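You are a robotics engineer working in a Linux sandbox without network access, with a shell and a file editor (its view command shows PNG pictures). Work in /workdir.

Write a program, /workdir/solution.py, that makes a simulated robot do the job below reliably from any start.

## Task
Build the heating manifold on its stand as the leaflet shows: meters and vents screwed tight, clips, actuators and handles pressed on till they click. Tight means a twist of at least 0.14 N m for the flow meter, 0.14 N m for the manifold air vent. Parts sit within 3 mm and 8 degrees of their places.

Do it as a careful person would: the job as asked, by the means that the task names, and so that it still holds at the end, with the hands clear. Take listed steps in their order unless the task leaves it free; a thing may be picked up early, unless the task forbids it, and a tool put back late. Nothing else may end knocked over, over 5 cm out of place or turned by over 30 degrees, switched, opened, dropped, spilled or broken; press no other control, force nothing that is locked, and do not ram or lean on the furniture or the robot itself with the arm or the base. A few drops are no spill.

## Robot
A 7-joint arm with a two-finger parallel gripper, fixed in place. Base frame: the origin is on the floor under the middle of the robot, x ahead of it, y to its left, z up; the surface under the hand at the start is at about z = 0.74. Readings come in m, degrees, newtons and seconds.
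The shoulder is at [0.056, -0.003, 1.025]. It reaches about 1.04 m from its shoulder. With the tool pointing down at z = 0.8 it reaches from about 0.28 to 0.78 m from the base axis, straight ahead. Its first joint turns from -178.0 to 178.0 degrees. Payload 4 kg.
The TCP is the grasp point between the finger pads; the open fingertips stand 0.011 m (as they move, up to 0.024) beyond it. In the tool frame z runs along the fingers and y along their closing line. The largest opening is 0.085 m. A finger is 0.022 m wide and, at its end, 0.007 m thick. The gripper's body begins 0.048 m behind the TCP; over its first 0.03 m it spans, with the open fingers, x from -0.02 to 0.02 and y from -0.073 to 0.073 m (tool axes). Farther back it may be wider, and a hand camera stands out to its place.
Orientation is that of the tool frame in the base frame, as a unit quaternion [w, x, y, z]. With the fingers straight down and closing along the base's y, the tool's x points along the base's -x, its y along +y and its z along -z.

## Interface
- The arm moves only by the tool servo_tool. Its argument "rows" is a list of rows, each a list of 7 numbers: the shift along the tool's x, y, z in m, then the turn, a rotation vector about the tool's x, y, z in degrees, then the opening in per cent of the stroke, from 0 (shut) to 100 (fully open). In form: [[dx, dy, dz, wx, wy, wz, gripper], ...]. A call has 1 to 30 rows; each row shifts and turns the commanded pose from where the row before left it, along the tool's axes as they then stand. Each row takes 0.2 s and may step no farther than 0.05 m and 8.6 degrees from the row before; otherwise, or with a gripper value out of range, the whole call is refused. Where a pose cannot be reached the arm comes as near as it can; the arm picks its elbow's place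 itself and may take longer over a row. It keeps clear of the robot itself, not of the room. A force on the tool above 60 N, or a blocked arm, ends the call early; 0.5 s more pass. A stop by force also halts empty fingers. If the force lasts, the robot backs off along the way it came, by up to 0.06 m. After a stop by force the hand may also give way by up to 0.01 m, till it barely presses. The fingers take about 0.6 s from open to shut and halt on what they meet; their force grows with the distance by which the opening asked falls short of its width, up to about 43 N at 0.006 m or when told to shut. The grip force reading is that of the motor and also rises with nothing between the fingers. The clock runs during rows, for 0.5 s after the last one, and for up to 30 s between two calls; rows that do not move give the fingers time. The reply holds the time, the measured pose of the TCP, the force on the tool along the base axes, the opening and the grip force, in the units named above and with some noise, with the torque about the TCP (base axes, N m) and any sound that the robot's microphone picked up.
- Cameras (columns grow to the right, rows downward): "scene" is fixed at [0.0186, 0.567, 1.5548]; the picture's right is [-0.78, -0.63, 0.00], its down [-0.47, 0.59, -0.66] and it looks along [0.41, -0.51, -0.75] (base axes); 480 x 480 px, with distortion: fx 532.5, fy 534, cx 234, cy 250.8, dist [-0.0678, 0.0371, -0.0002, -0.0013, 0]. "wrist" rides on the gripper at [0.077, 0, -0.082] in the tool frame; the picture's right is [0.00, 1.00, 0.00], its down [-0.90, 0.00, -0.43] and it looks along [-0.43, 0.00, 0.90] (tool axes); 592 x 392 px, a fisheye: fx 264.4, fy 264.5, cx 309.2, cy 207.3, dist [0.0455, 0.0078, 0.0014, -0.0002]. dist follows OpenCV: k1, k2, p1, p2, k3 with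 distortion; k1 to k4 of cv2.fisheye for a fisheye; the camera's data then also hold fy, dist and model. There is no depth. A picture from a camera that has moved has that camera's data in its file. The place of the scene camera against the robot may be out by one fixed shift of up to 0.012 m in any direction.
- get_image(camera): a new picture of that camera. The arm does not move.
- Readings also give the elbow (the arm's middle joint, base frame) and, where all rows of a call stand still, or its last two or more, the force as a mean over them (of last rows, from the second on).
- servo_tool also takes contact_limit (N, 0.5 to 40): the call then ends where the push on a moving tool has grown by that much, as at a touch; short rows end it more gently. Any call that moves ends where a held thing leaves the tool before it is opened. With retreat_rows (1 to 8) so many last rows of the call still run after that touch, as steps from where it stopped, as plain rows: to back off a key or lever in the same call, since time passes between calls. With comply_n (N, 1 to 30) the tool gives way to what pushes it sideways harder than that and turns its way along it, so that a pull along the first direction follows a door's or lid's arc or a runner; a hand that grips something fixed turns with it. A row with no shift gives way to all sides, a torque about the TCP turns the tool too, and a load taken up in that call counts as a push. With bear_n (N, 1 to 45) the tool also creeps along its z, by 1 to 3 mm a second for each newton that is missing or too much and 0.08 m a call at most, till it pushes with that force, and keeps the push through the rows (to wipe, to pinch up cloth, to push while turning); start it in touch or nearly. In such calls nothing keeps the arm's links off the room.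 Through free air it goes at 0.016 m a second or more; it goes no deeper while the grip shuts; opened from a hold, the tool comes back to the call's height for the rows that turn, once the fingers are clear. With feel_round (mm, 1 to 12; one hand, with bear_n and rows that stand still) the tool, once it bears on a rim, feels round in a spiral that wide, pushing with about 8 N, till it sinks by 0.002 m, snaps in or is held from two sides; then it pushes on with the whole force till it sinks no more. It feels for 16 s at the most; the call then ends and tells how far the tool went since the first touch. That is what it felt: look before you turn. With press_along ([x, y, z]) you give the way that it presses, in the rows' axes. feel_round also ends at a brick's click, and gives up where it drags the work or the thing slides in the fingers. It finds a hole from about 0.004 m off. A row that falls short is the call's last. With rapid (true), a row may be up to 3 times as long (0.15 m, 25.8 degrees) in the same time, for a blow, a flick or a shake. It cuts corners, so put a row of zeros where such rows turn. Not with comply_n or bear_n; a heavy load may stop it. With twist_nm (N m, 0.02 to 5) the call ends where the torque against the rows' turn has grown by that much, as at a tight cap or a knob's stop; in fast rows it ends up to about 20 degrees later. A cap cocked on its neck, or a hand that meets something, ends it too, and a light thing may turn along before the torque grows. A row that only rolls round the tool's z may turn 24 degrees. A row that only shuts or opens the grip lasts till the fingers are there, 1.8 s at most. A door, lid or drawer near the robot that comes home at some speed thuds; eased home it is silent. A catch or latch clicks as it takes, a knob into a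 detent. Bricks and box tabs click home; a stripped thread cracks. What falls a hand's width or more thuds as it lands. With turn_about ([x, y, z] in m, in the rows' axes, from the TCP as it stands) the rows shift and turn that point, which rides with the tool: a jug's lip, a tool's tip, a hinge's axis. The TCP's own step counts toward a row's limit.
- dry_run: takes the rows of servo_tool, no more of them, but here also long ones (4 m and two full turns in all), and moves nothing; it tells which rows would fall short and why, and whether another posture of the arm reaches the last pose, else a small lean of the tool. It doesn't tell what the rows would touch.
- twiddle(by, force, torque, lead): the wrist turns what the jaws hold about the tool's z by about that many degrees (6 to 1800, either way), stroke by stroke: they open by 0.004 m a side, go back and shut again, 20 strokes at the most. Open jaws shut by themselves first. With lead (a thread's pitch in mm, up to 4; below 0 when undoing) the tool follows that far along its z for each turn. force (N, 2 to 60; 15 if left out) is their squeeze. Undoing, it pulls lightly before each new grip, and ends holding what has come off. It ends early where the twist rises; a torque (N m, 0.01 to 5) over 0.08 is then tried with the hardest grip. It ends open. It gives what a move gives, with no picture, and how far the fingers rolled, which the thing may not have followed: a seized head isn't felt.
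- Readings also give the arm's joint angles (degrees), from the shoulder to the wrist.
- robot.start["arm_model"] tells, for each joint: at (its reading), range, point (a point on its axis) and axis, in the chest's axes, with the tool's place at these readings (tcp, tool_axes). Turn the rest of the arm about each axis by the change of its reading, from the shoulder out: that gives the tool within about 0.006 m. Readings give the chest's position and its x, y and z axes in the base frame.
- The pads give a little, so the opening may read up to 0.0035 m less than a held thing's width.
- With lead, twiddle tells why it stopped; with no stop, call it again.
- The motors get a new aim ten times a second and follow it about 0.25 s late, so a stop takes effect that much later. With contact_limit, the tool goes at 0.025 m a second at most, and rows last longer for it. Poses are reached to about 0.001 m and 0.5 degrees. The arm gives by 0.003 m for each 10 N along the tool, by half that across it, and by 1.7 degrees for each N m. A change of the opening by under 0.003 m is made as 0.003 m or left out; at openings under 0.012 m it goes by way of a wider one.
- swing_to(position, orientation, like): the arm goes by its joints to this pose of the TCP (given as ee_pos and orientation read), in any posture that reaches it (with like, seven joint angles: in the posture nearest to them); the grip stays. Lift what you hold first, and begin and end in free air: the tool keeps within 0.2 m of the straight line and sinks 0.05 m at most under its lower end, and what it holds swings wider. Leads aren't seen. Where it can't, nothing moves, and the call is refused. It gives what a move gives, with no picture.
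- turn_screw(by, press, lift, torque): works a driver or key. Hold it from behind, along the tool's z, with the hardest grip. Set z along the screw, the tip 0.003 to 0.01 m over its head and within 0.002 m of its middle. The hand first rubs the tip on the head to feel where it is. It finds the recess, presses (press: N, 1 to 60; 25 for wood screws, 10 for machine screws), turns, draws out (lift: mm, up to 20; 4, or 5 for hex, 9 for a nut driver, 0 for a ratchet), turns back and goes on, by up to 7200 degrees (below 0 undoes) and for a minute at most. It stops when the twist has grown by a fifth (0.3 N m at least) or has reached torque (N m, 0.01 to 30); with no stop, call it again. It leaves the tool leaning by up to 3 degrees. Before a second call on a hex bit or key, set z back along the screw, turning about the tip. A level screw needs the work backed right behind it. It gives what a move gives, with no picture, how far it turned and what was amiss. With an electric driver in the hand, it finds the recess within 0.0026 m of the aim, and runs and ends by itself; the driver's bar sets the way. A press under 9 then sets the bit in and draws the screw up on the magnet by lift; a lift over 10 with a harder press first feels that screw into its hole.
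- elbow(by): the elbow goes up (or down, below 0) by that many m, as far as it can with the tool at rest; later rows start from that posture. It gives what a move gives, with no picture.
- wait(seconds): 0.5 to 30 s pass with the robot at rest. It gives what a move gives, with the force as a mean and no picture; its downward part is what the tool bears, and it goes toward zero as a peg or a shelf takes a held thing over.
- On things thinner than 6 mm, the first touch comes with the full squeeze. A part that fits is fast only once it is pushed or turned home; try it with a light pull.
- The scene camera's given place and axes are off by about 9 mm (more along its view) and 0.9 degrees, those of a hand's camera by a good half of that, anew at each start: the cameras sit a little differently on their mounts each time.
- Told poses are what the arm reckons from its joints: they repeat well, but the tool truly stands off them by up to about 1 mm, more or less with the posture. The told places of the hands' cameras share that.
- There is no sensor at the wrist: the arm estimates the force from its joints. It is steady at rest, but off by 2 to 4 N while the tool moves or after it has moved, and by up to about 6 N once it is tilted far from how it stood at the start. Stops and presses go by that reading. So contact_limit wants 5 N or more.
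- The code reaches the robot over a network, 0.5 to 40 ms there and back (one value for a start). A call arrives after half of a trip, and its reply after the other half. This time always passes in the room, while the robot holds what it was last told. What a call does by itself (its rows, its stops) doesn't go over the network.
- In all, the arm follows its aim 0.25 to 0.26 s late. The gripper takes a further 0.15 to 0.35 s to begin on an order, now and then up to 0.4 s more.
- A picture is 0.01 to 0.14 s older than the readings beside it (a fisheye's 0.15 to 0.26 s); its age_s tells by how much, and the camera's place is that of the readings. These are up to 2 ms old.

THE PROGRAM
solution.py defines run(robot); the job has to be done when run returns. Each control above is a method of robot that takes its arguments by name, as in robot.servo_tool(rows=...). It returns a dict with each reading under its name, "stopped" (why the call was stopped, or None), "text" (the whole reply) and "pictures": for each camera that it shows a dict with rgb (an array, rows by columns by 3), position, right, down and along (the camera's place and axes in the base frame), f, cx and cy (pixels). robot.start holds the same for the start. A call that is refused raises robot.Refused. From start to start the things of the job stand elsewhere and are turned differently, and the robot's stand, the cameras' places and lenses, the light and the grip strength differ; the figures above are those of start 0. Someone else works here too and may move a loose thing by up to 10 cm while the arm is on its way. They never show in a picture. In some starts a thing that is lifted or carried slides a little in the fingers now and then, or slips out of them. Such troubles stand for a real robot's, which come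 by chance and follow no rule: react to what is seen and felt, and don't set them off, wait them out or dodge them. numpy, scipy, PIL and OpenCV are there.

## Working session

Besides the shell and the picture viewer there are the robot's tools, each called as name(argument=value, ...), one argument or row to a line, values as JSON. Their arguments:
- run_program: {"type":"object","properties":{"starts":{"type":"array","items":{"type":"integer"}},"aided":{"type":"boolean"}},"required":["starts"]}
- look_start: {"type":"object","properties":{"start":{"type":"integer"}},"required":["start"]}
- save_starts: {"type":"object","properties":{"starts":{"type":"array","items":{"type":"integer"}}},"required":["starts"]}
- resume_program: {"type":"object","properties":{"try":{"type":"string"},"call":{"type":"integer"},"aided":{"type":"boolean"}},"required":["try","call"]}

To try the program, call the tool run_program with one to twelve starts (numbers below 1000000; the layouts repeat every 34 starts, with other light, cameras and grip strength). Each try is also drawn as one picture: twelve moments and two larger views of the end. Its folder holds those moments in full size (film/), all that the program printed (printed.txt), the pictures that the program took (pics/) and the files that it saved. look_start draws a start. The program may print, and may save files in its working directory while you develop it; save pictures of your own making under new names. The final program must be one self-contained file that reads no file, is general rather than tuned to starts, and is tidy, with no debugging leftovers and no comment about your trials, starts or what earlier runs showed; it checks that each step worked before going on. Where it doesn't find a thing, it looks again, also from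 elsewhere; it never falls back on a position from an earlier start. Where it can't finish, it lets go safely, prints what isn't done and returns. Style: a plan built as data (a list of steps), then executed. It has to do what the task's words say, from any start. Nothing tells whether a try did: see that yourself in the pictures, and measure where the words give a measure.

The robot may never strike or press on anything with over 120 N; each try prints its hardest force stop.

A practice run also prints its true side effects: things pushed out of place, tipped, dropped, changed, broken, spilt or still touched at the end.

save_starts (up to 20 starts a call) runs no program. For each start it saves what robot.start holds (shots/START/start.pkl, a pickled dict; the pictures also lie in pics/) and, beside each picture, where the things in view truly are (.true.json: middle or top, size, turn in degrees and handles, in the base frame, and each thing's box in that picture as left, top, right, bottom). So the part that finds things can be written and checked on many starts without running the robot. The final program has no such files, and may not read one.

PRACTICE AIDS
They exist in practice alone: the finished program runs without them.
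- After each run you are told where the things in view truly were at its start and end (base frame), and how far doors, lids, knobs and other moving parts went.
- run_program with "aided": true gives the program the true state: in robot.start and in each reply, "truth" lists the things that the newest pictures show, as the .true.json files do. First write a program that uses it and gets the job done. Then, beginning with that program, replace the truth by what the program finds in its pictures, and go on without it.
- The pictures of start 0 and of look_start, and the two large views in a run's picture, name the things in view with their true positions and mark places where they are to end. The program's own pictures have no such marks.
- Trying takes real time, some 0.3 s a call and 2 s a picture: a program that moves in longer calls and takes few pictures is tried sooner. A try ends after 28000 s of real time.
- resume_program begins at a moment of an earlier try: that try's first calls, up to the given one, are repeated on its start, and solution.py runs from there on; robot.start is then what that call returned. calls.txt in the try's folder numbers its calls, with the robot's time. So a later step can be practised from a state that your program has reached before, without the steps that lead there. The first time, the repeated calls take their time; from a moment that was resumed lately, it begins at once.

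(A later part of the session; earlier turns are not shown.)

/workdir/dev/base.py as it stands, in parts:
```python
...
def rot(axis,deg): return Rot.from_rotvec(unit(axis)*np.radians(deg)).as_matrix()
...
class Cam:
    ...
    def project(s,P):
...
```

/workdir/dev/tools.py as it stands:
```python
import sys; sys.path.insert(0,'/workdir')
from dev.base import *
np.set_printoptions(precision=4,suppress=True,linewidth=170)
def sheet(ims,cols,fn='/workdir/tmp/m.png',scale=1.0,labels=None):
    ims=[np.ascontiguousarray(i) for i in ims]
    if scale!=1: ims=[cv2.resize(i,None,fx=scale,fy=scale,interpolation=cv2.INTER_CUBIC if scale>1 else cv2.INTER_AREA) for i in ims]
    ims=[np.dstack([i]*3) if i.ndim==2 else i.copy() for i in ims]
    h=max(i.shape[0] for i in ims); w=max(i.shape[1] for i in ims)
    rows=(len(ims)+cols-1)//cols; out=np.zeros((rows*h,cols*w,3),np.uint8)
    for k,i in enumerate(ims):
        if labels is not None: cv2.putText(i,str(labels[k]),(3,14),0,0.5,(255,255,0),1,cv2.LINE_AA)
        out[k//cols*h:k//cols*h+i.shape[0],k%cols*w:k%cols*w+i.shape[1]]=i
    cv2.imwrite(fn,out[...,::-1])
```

View /workdir/tmp/m.png

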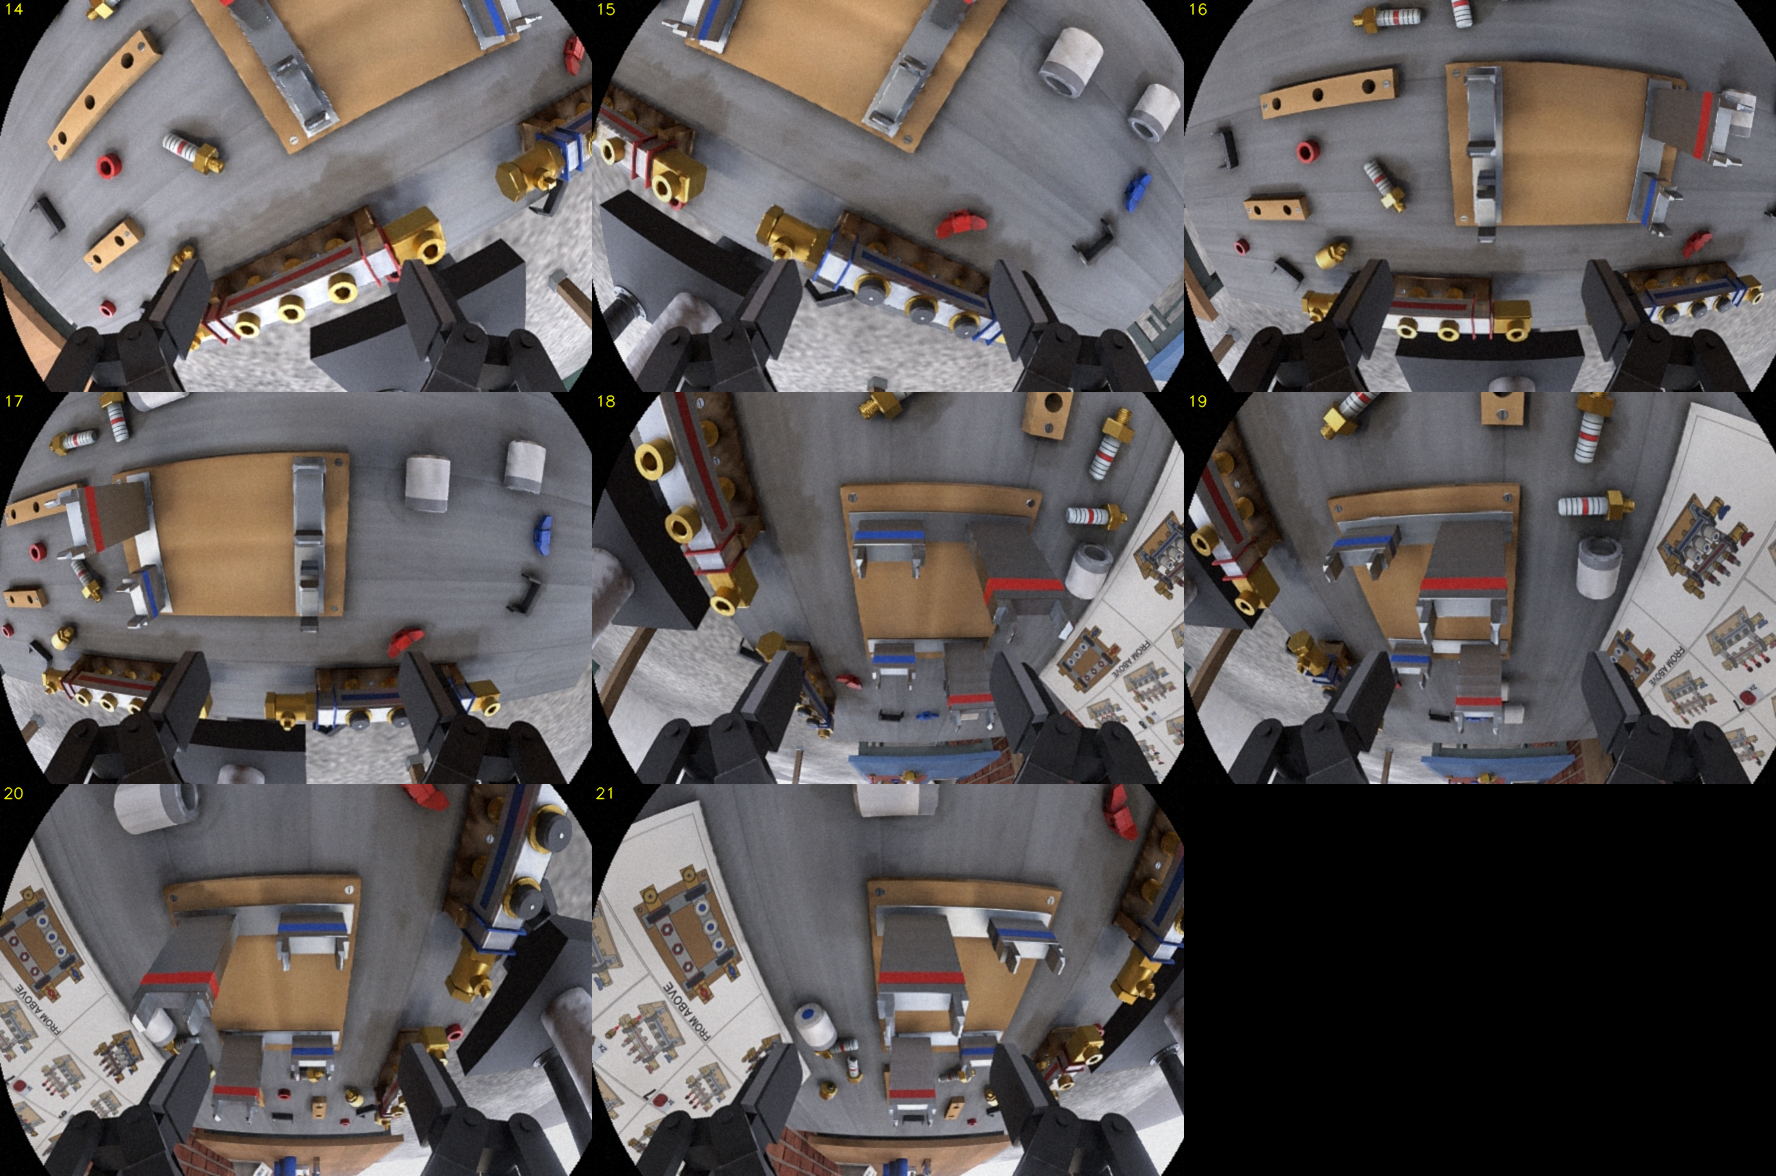

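```bash
cd /workdir; cat >> dev/tools.py <<'E'
def mkcam(d,x):
    c=Cam(d['pic']); c.pos=c.pos+d['R']@x[:3]; c.R=d['R']@Rot.from_rotvec(x[3:6]).as_matrix()@d['R'].T@c.R; return c
def plane(c,o,ex,ey,xr,yr,res=0.25,grid=10,gamma=0.8):
    """rectify onto plane o+u*ex+v*ey (mm ranges), v up"""
    u,v=np.meshgrid(np.arange(xr[0],xr[1],res),np.arange(yr[1],yr[0],-res))
    P=np.array(o)+u[...,None]*np.array(ex)/1000+v[...,None]*np.array(ey)/1000
    uv=c.project(P).astype(np.float32); im=cv2.remap(c.rgb,uv[...,0],uv[...,1],cv2.INTER_CUBIC)
    im=(255*(im/255.)**gamma).astype(np.uint8); ov=im.copy()
    if grid:
        xs=[x for x in range(int(xr[0]),int(xr[1])) if x%grid==0]; ys=[y for y in range(int(yr[0]),int(yr[1])) if y%grid==0]
        for x in xs: cv2.line(ov,(round((x-xr[0])/res),0),(round((x-xr[0])/res),im.shape[0]),(0,255,0),1)
        for y in ys: cv2.line(ov,(0,round((yr[1]-y)/res)),(im.shape[1],round((yr[1]-y)/res)),(0,255,0),1)
        im=cv2.addWeighted(im,0.7,ov,0.3,0)
        for x in xs: cv2.putText(im,str(x),(round((x-xr[0])/res)-8,im.shape[0]-4),0,0.35,(255,255,0),1,cv2.LINE_AA)
        for y in ys: cv2.putText(im,str(y),(1,round((yr[1]-y)/res)+4),0,0.35,(255,255,0),1,cv2.LINE_AA)
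    return im
E
python3 -c "
from dev.tools import *
D=pickle.load(open('runs/009_start3/D.pkl','rb')); x=np.load('tmp/x3.npy'); C=[mkcam(d,x) for d in D]
o=[0.535,-0.05,0.748]
ims=[plane(C[i],o,[0,-1,0],[1,0,0],(-130,130),(-100,100),0.3) for i in (10,12)]
ims+=[plane(C[19],[0.535,0.039,0.74],[1,0,0],[0,0,1],(-130,130),(-20,180),0.3),plane(C[21],[0.535,-0.139,0.74],[1,0,0],[0,0,1],(-130,130),(-20,180),0.3)]
sheet(ims,2)
"
```

```text
(no output)
```

View /workdir/tmp/m.png

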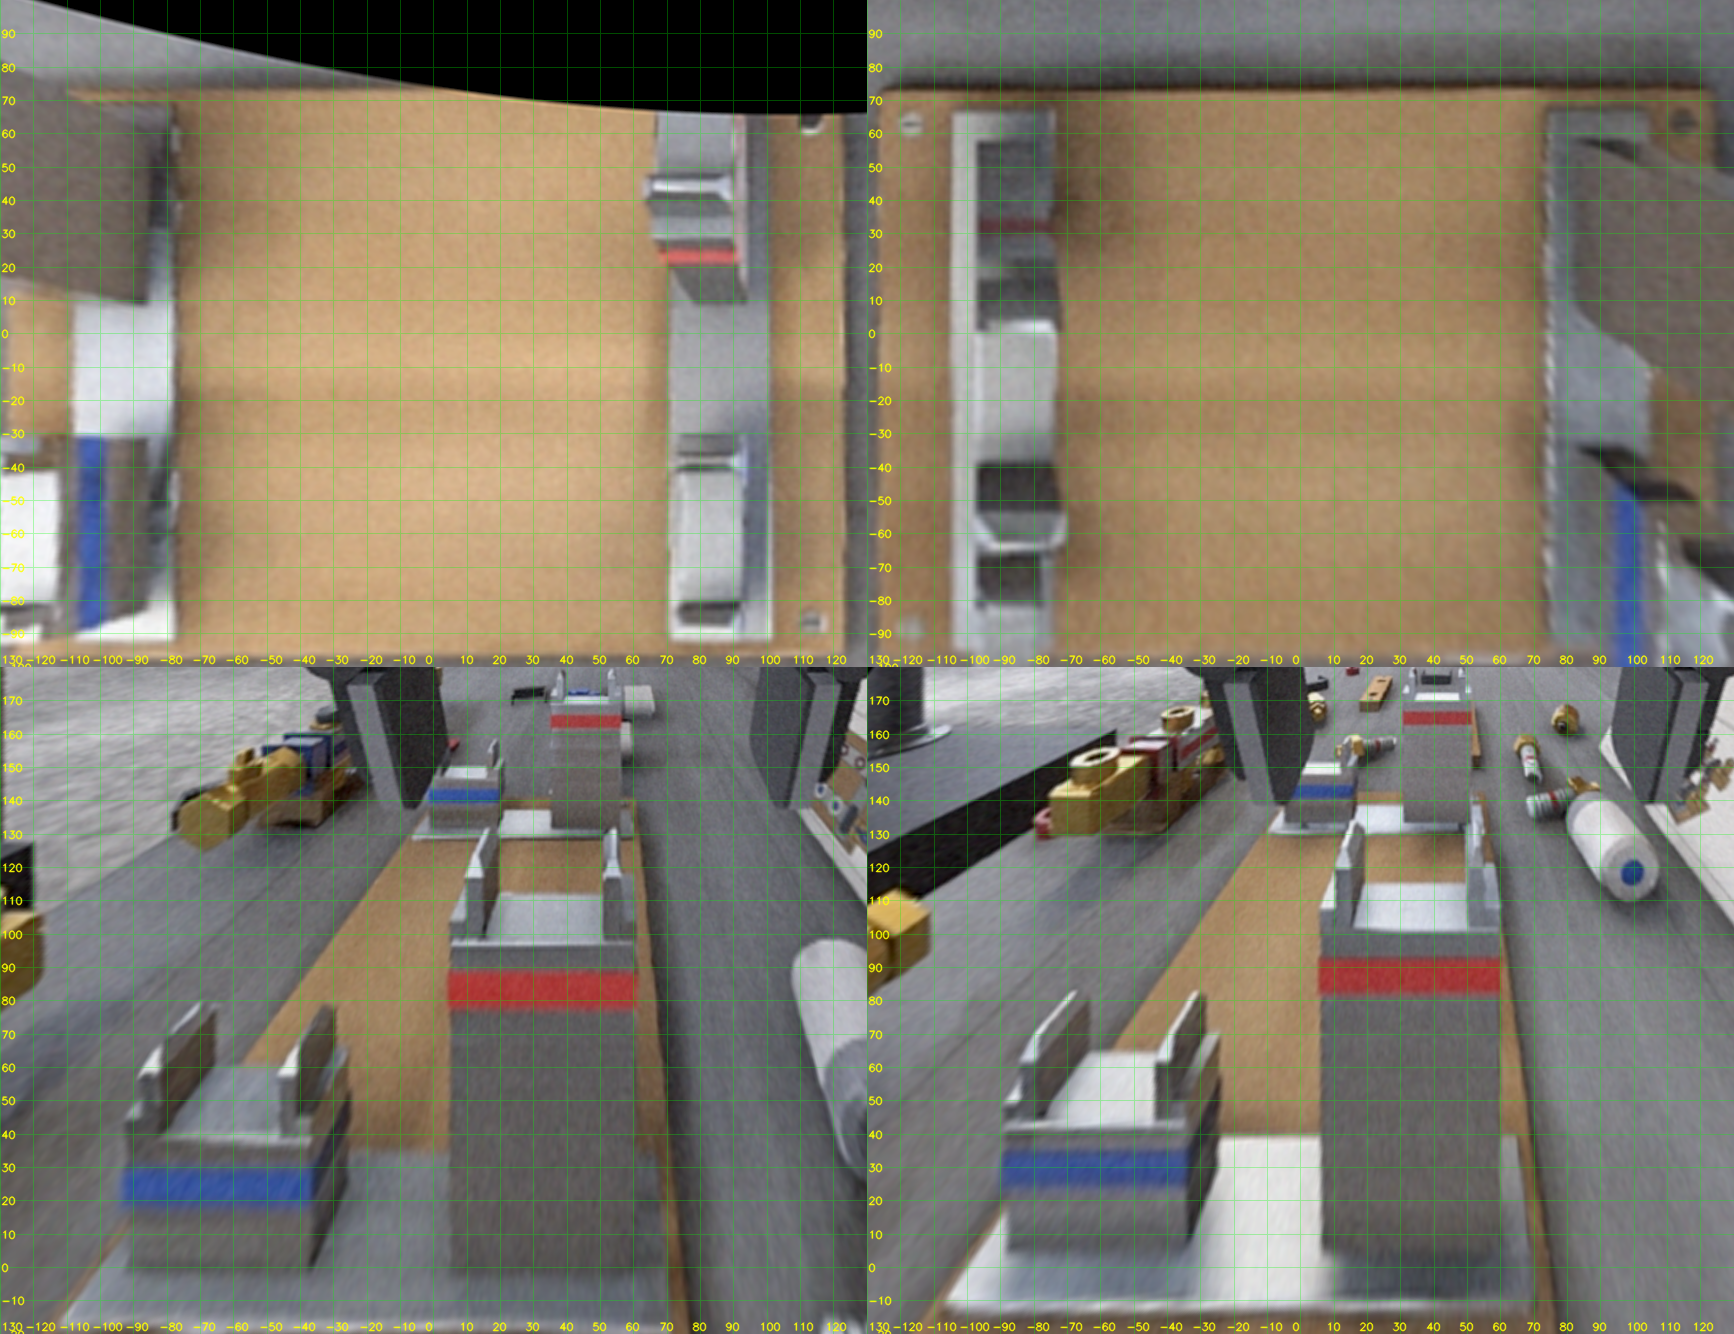

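```bash
cd /workdir; python3 -c "
from dev.tools import *
D=pickle.load(open('runs/009_start3/D.pkl','rb')); x=np.load('tmp/x3.npy'); C=[mkcam(d,x) for d in D]
def pv(i,c,yaw,res=0.2,h=42):
    e=rot([0,0,1],yaw); return plane(C[i],c,e[:,0],e[:,1],(-h,h),(-h,h),res)
ims=[pv(22,[0.489,0.149,0.752],124),pv(24,[0.66,0.13,0.752],-3),pv(28,[0.723,0.214,0.7545],65),pv(31,[0.723,0.214,0.7545],65),
pv(32,[0.553,0.4,0.756],-95),pv(35,[0.553,0.4,0.756],-95),pv(36,[0.395,0.444,0.754],0),pv(42,[0.62,-0.363,0.76],-2),
pv(46,[0.571,-0.459,0.75],0),pv(47,[0.571,-0.459,0.75],0),pv(49,[0.571,-0.459,0.75],0),pv(50,[0.427,-0.285,0.75],0)]
sheet(ims,4)
"
```

```text
(no output)
```

View /workdir/tmp/m.png

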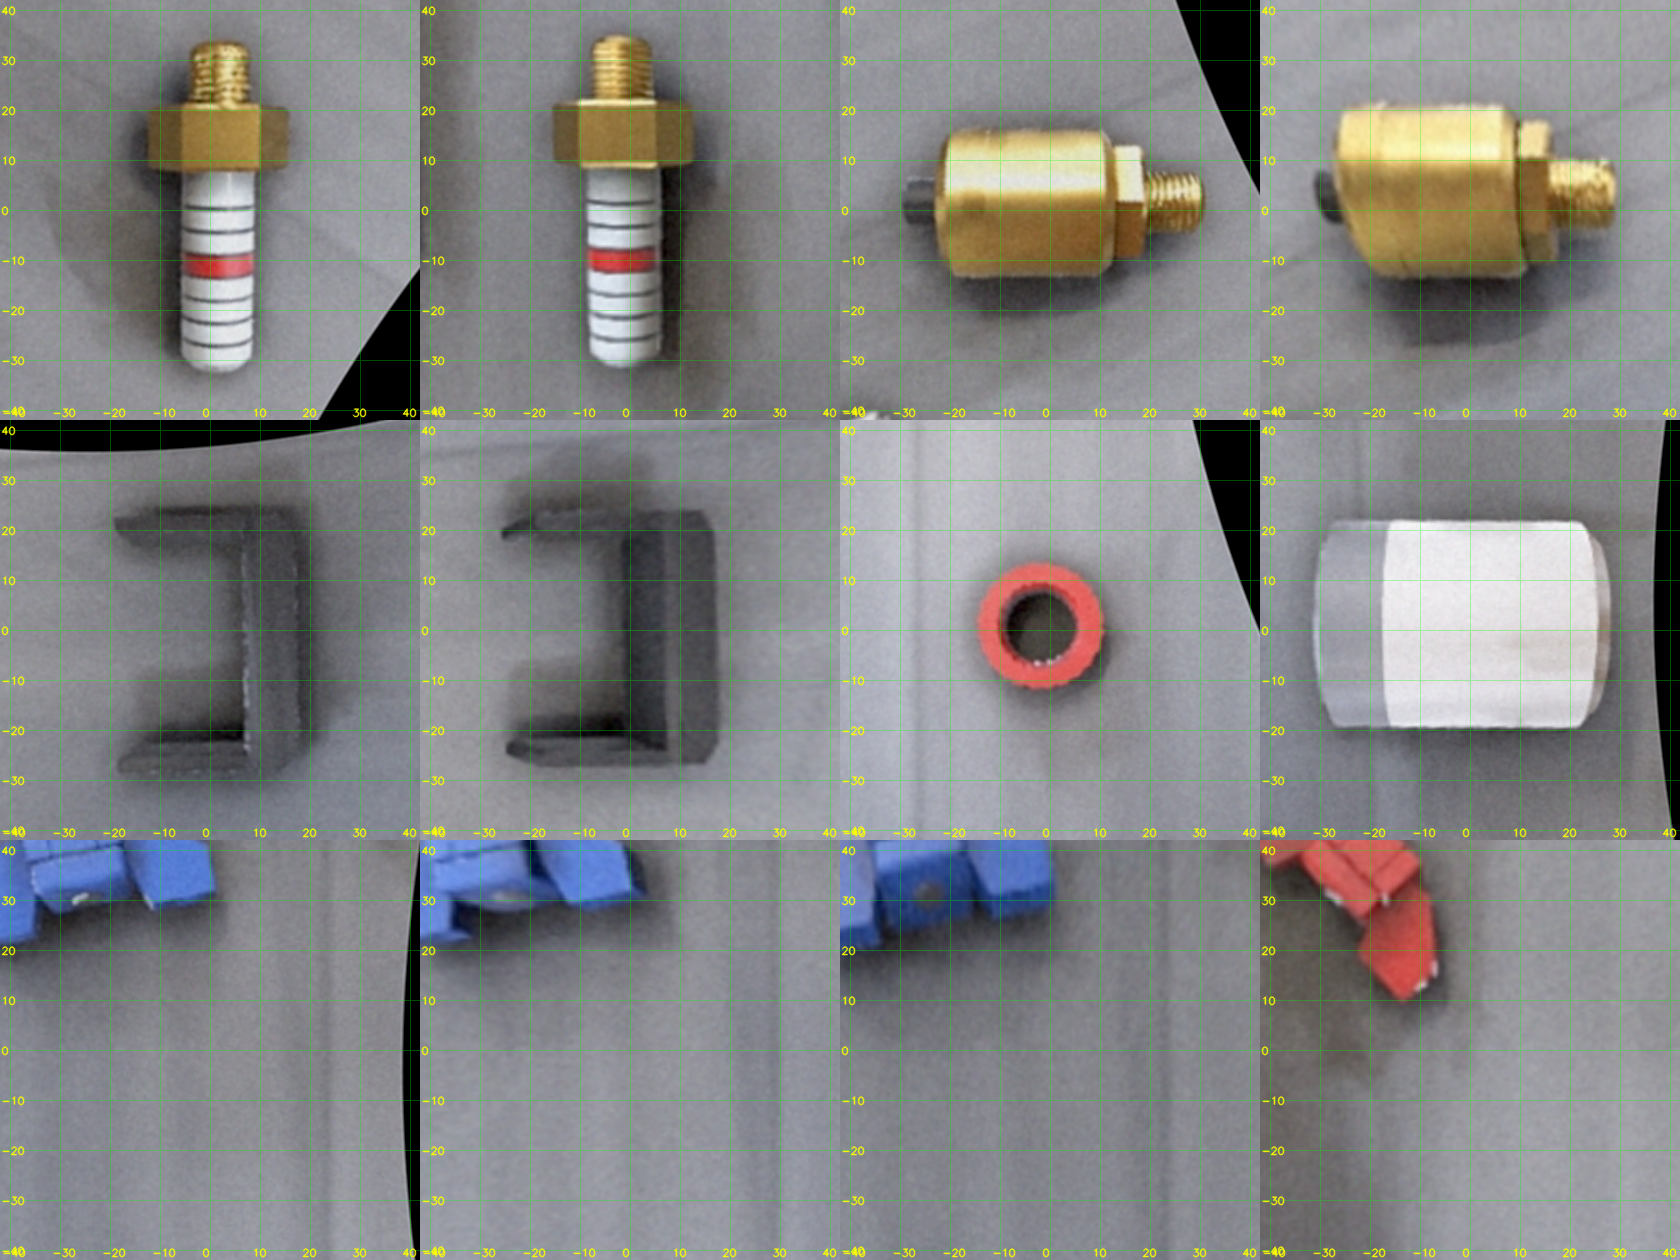

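```bash
cd /workdir; python3 -c "
from dev.tools import *
D=pickle.load(open('runs/009_start3/D.pkl','rb')); x=np.load('tmp/x3.npy'); C=[mkcam(d,x) for d in D]
def pv(i,c,yaw,res=0.15,h=32):
    e=rot([0,0,1],yaw); return plane(C[i],c,e[:,0],e[:,1],(-h,h),(-h,h),res)
b=[0.571-0.026,-0.459+0.037,0.752]; r=[0.427-0.028,-0.285+0.035,0.752]
ims=[pv(i,b,10) for i in (46,47,48,49)]+[pv(i,r,-45) for i in (50,51,52,53)]
D2=pickle.load(open('runs/006_start3/D.pkl','rb')); C2=[mkcam(d,x) for d in D2]
sheet(ims,4,'tmp/a.png')
ims=[plane(C2[i],[0.335,y,0.80],[0,-1,0],[1,0,0],(-160,160),(-30,30),0.19) for i,y in ((19,.142),(20,.142),(21,.142),(23,-.238))]
ims+=[plane(C2[i],[0.335,y,0.74],[0,-1,0],[0,0,1],(-160,160),(10,90),0.19) for i,y in ((30,.142),(26,-.238))]
cv2.imwrite('tmp/m.png',np.vstack(ims)[...,::-1])
"
```

```text
(no output)
```

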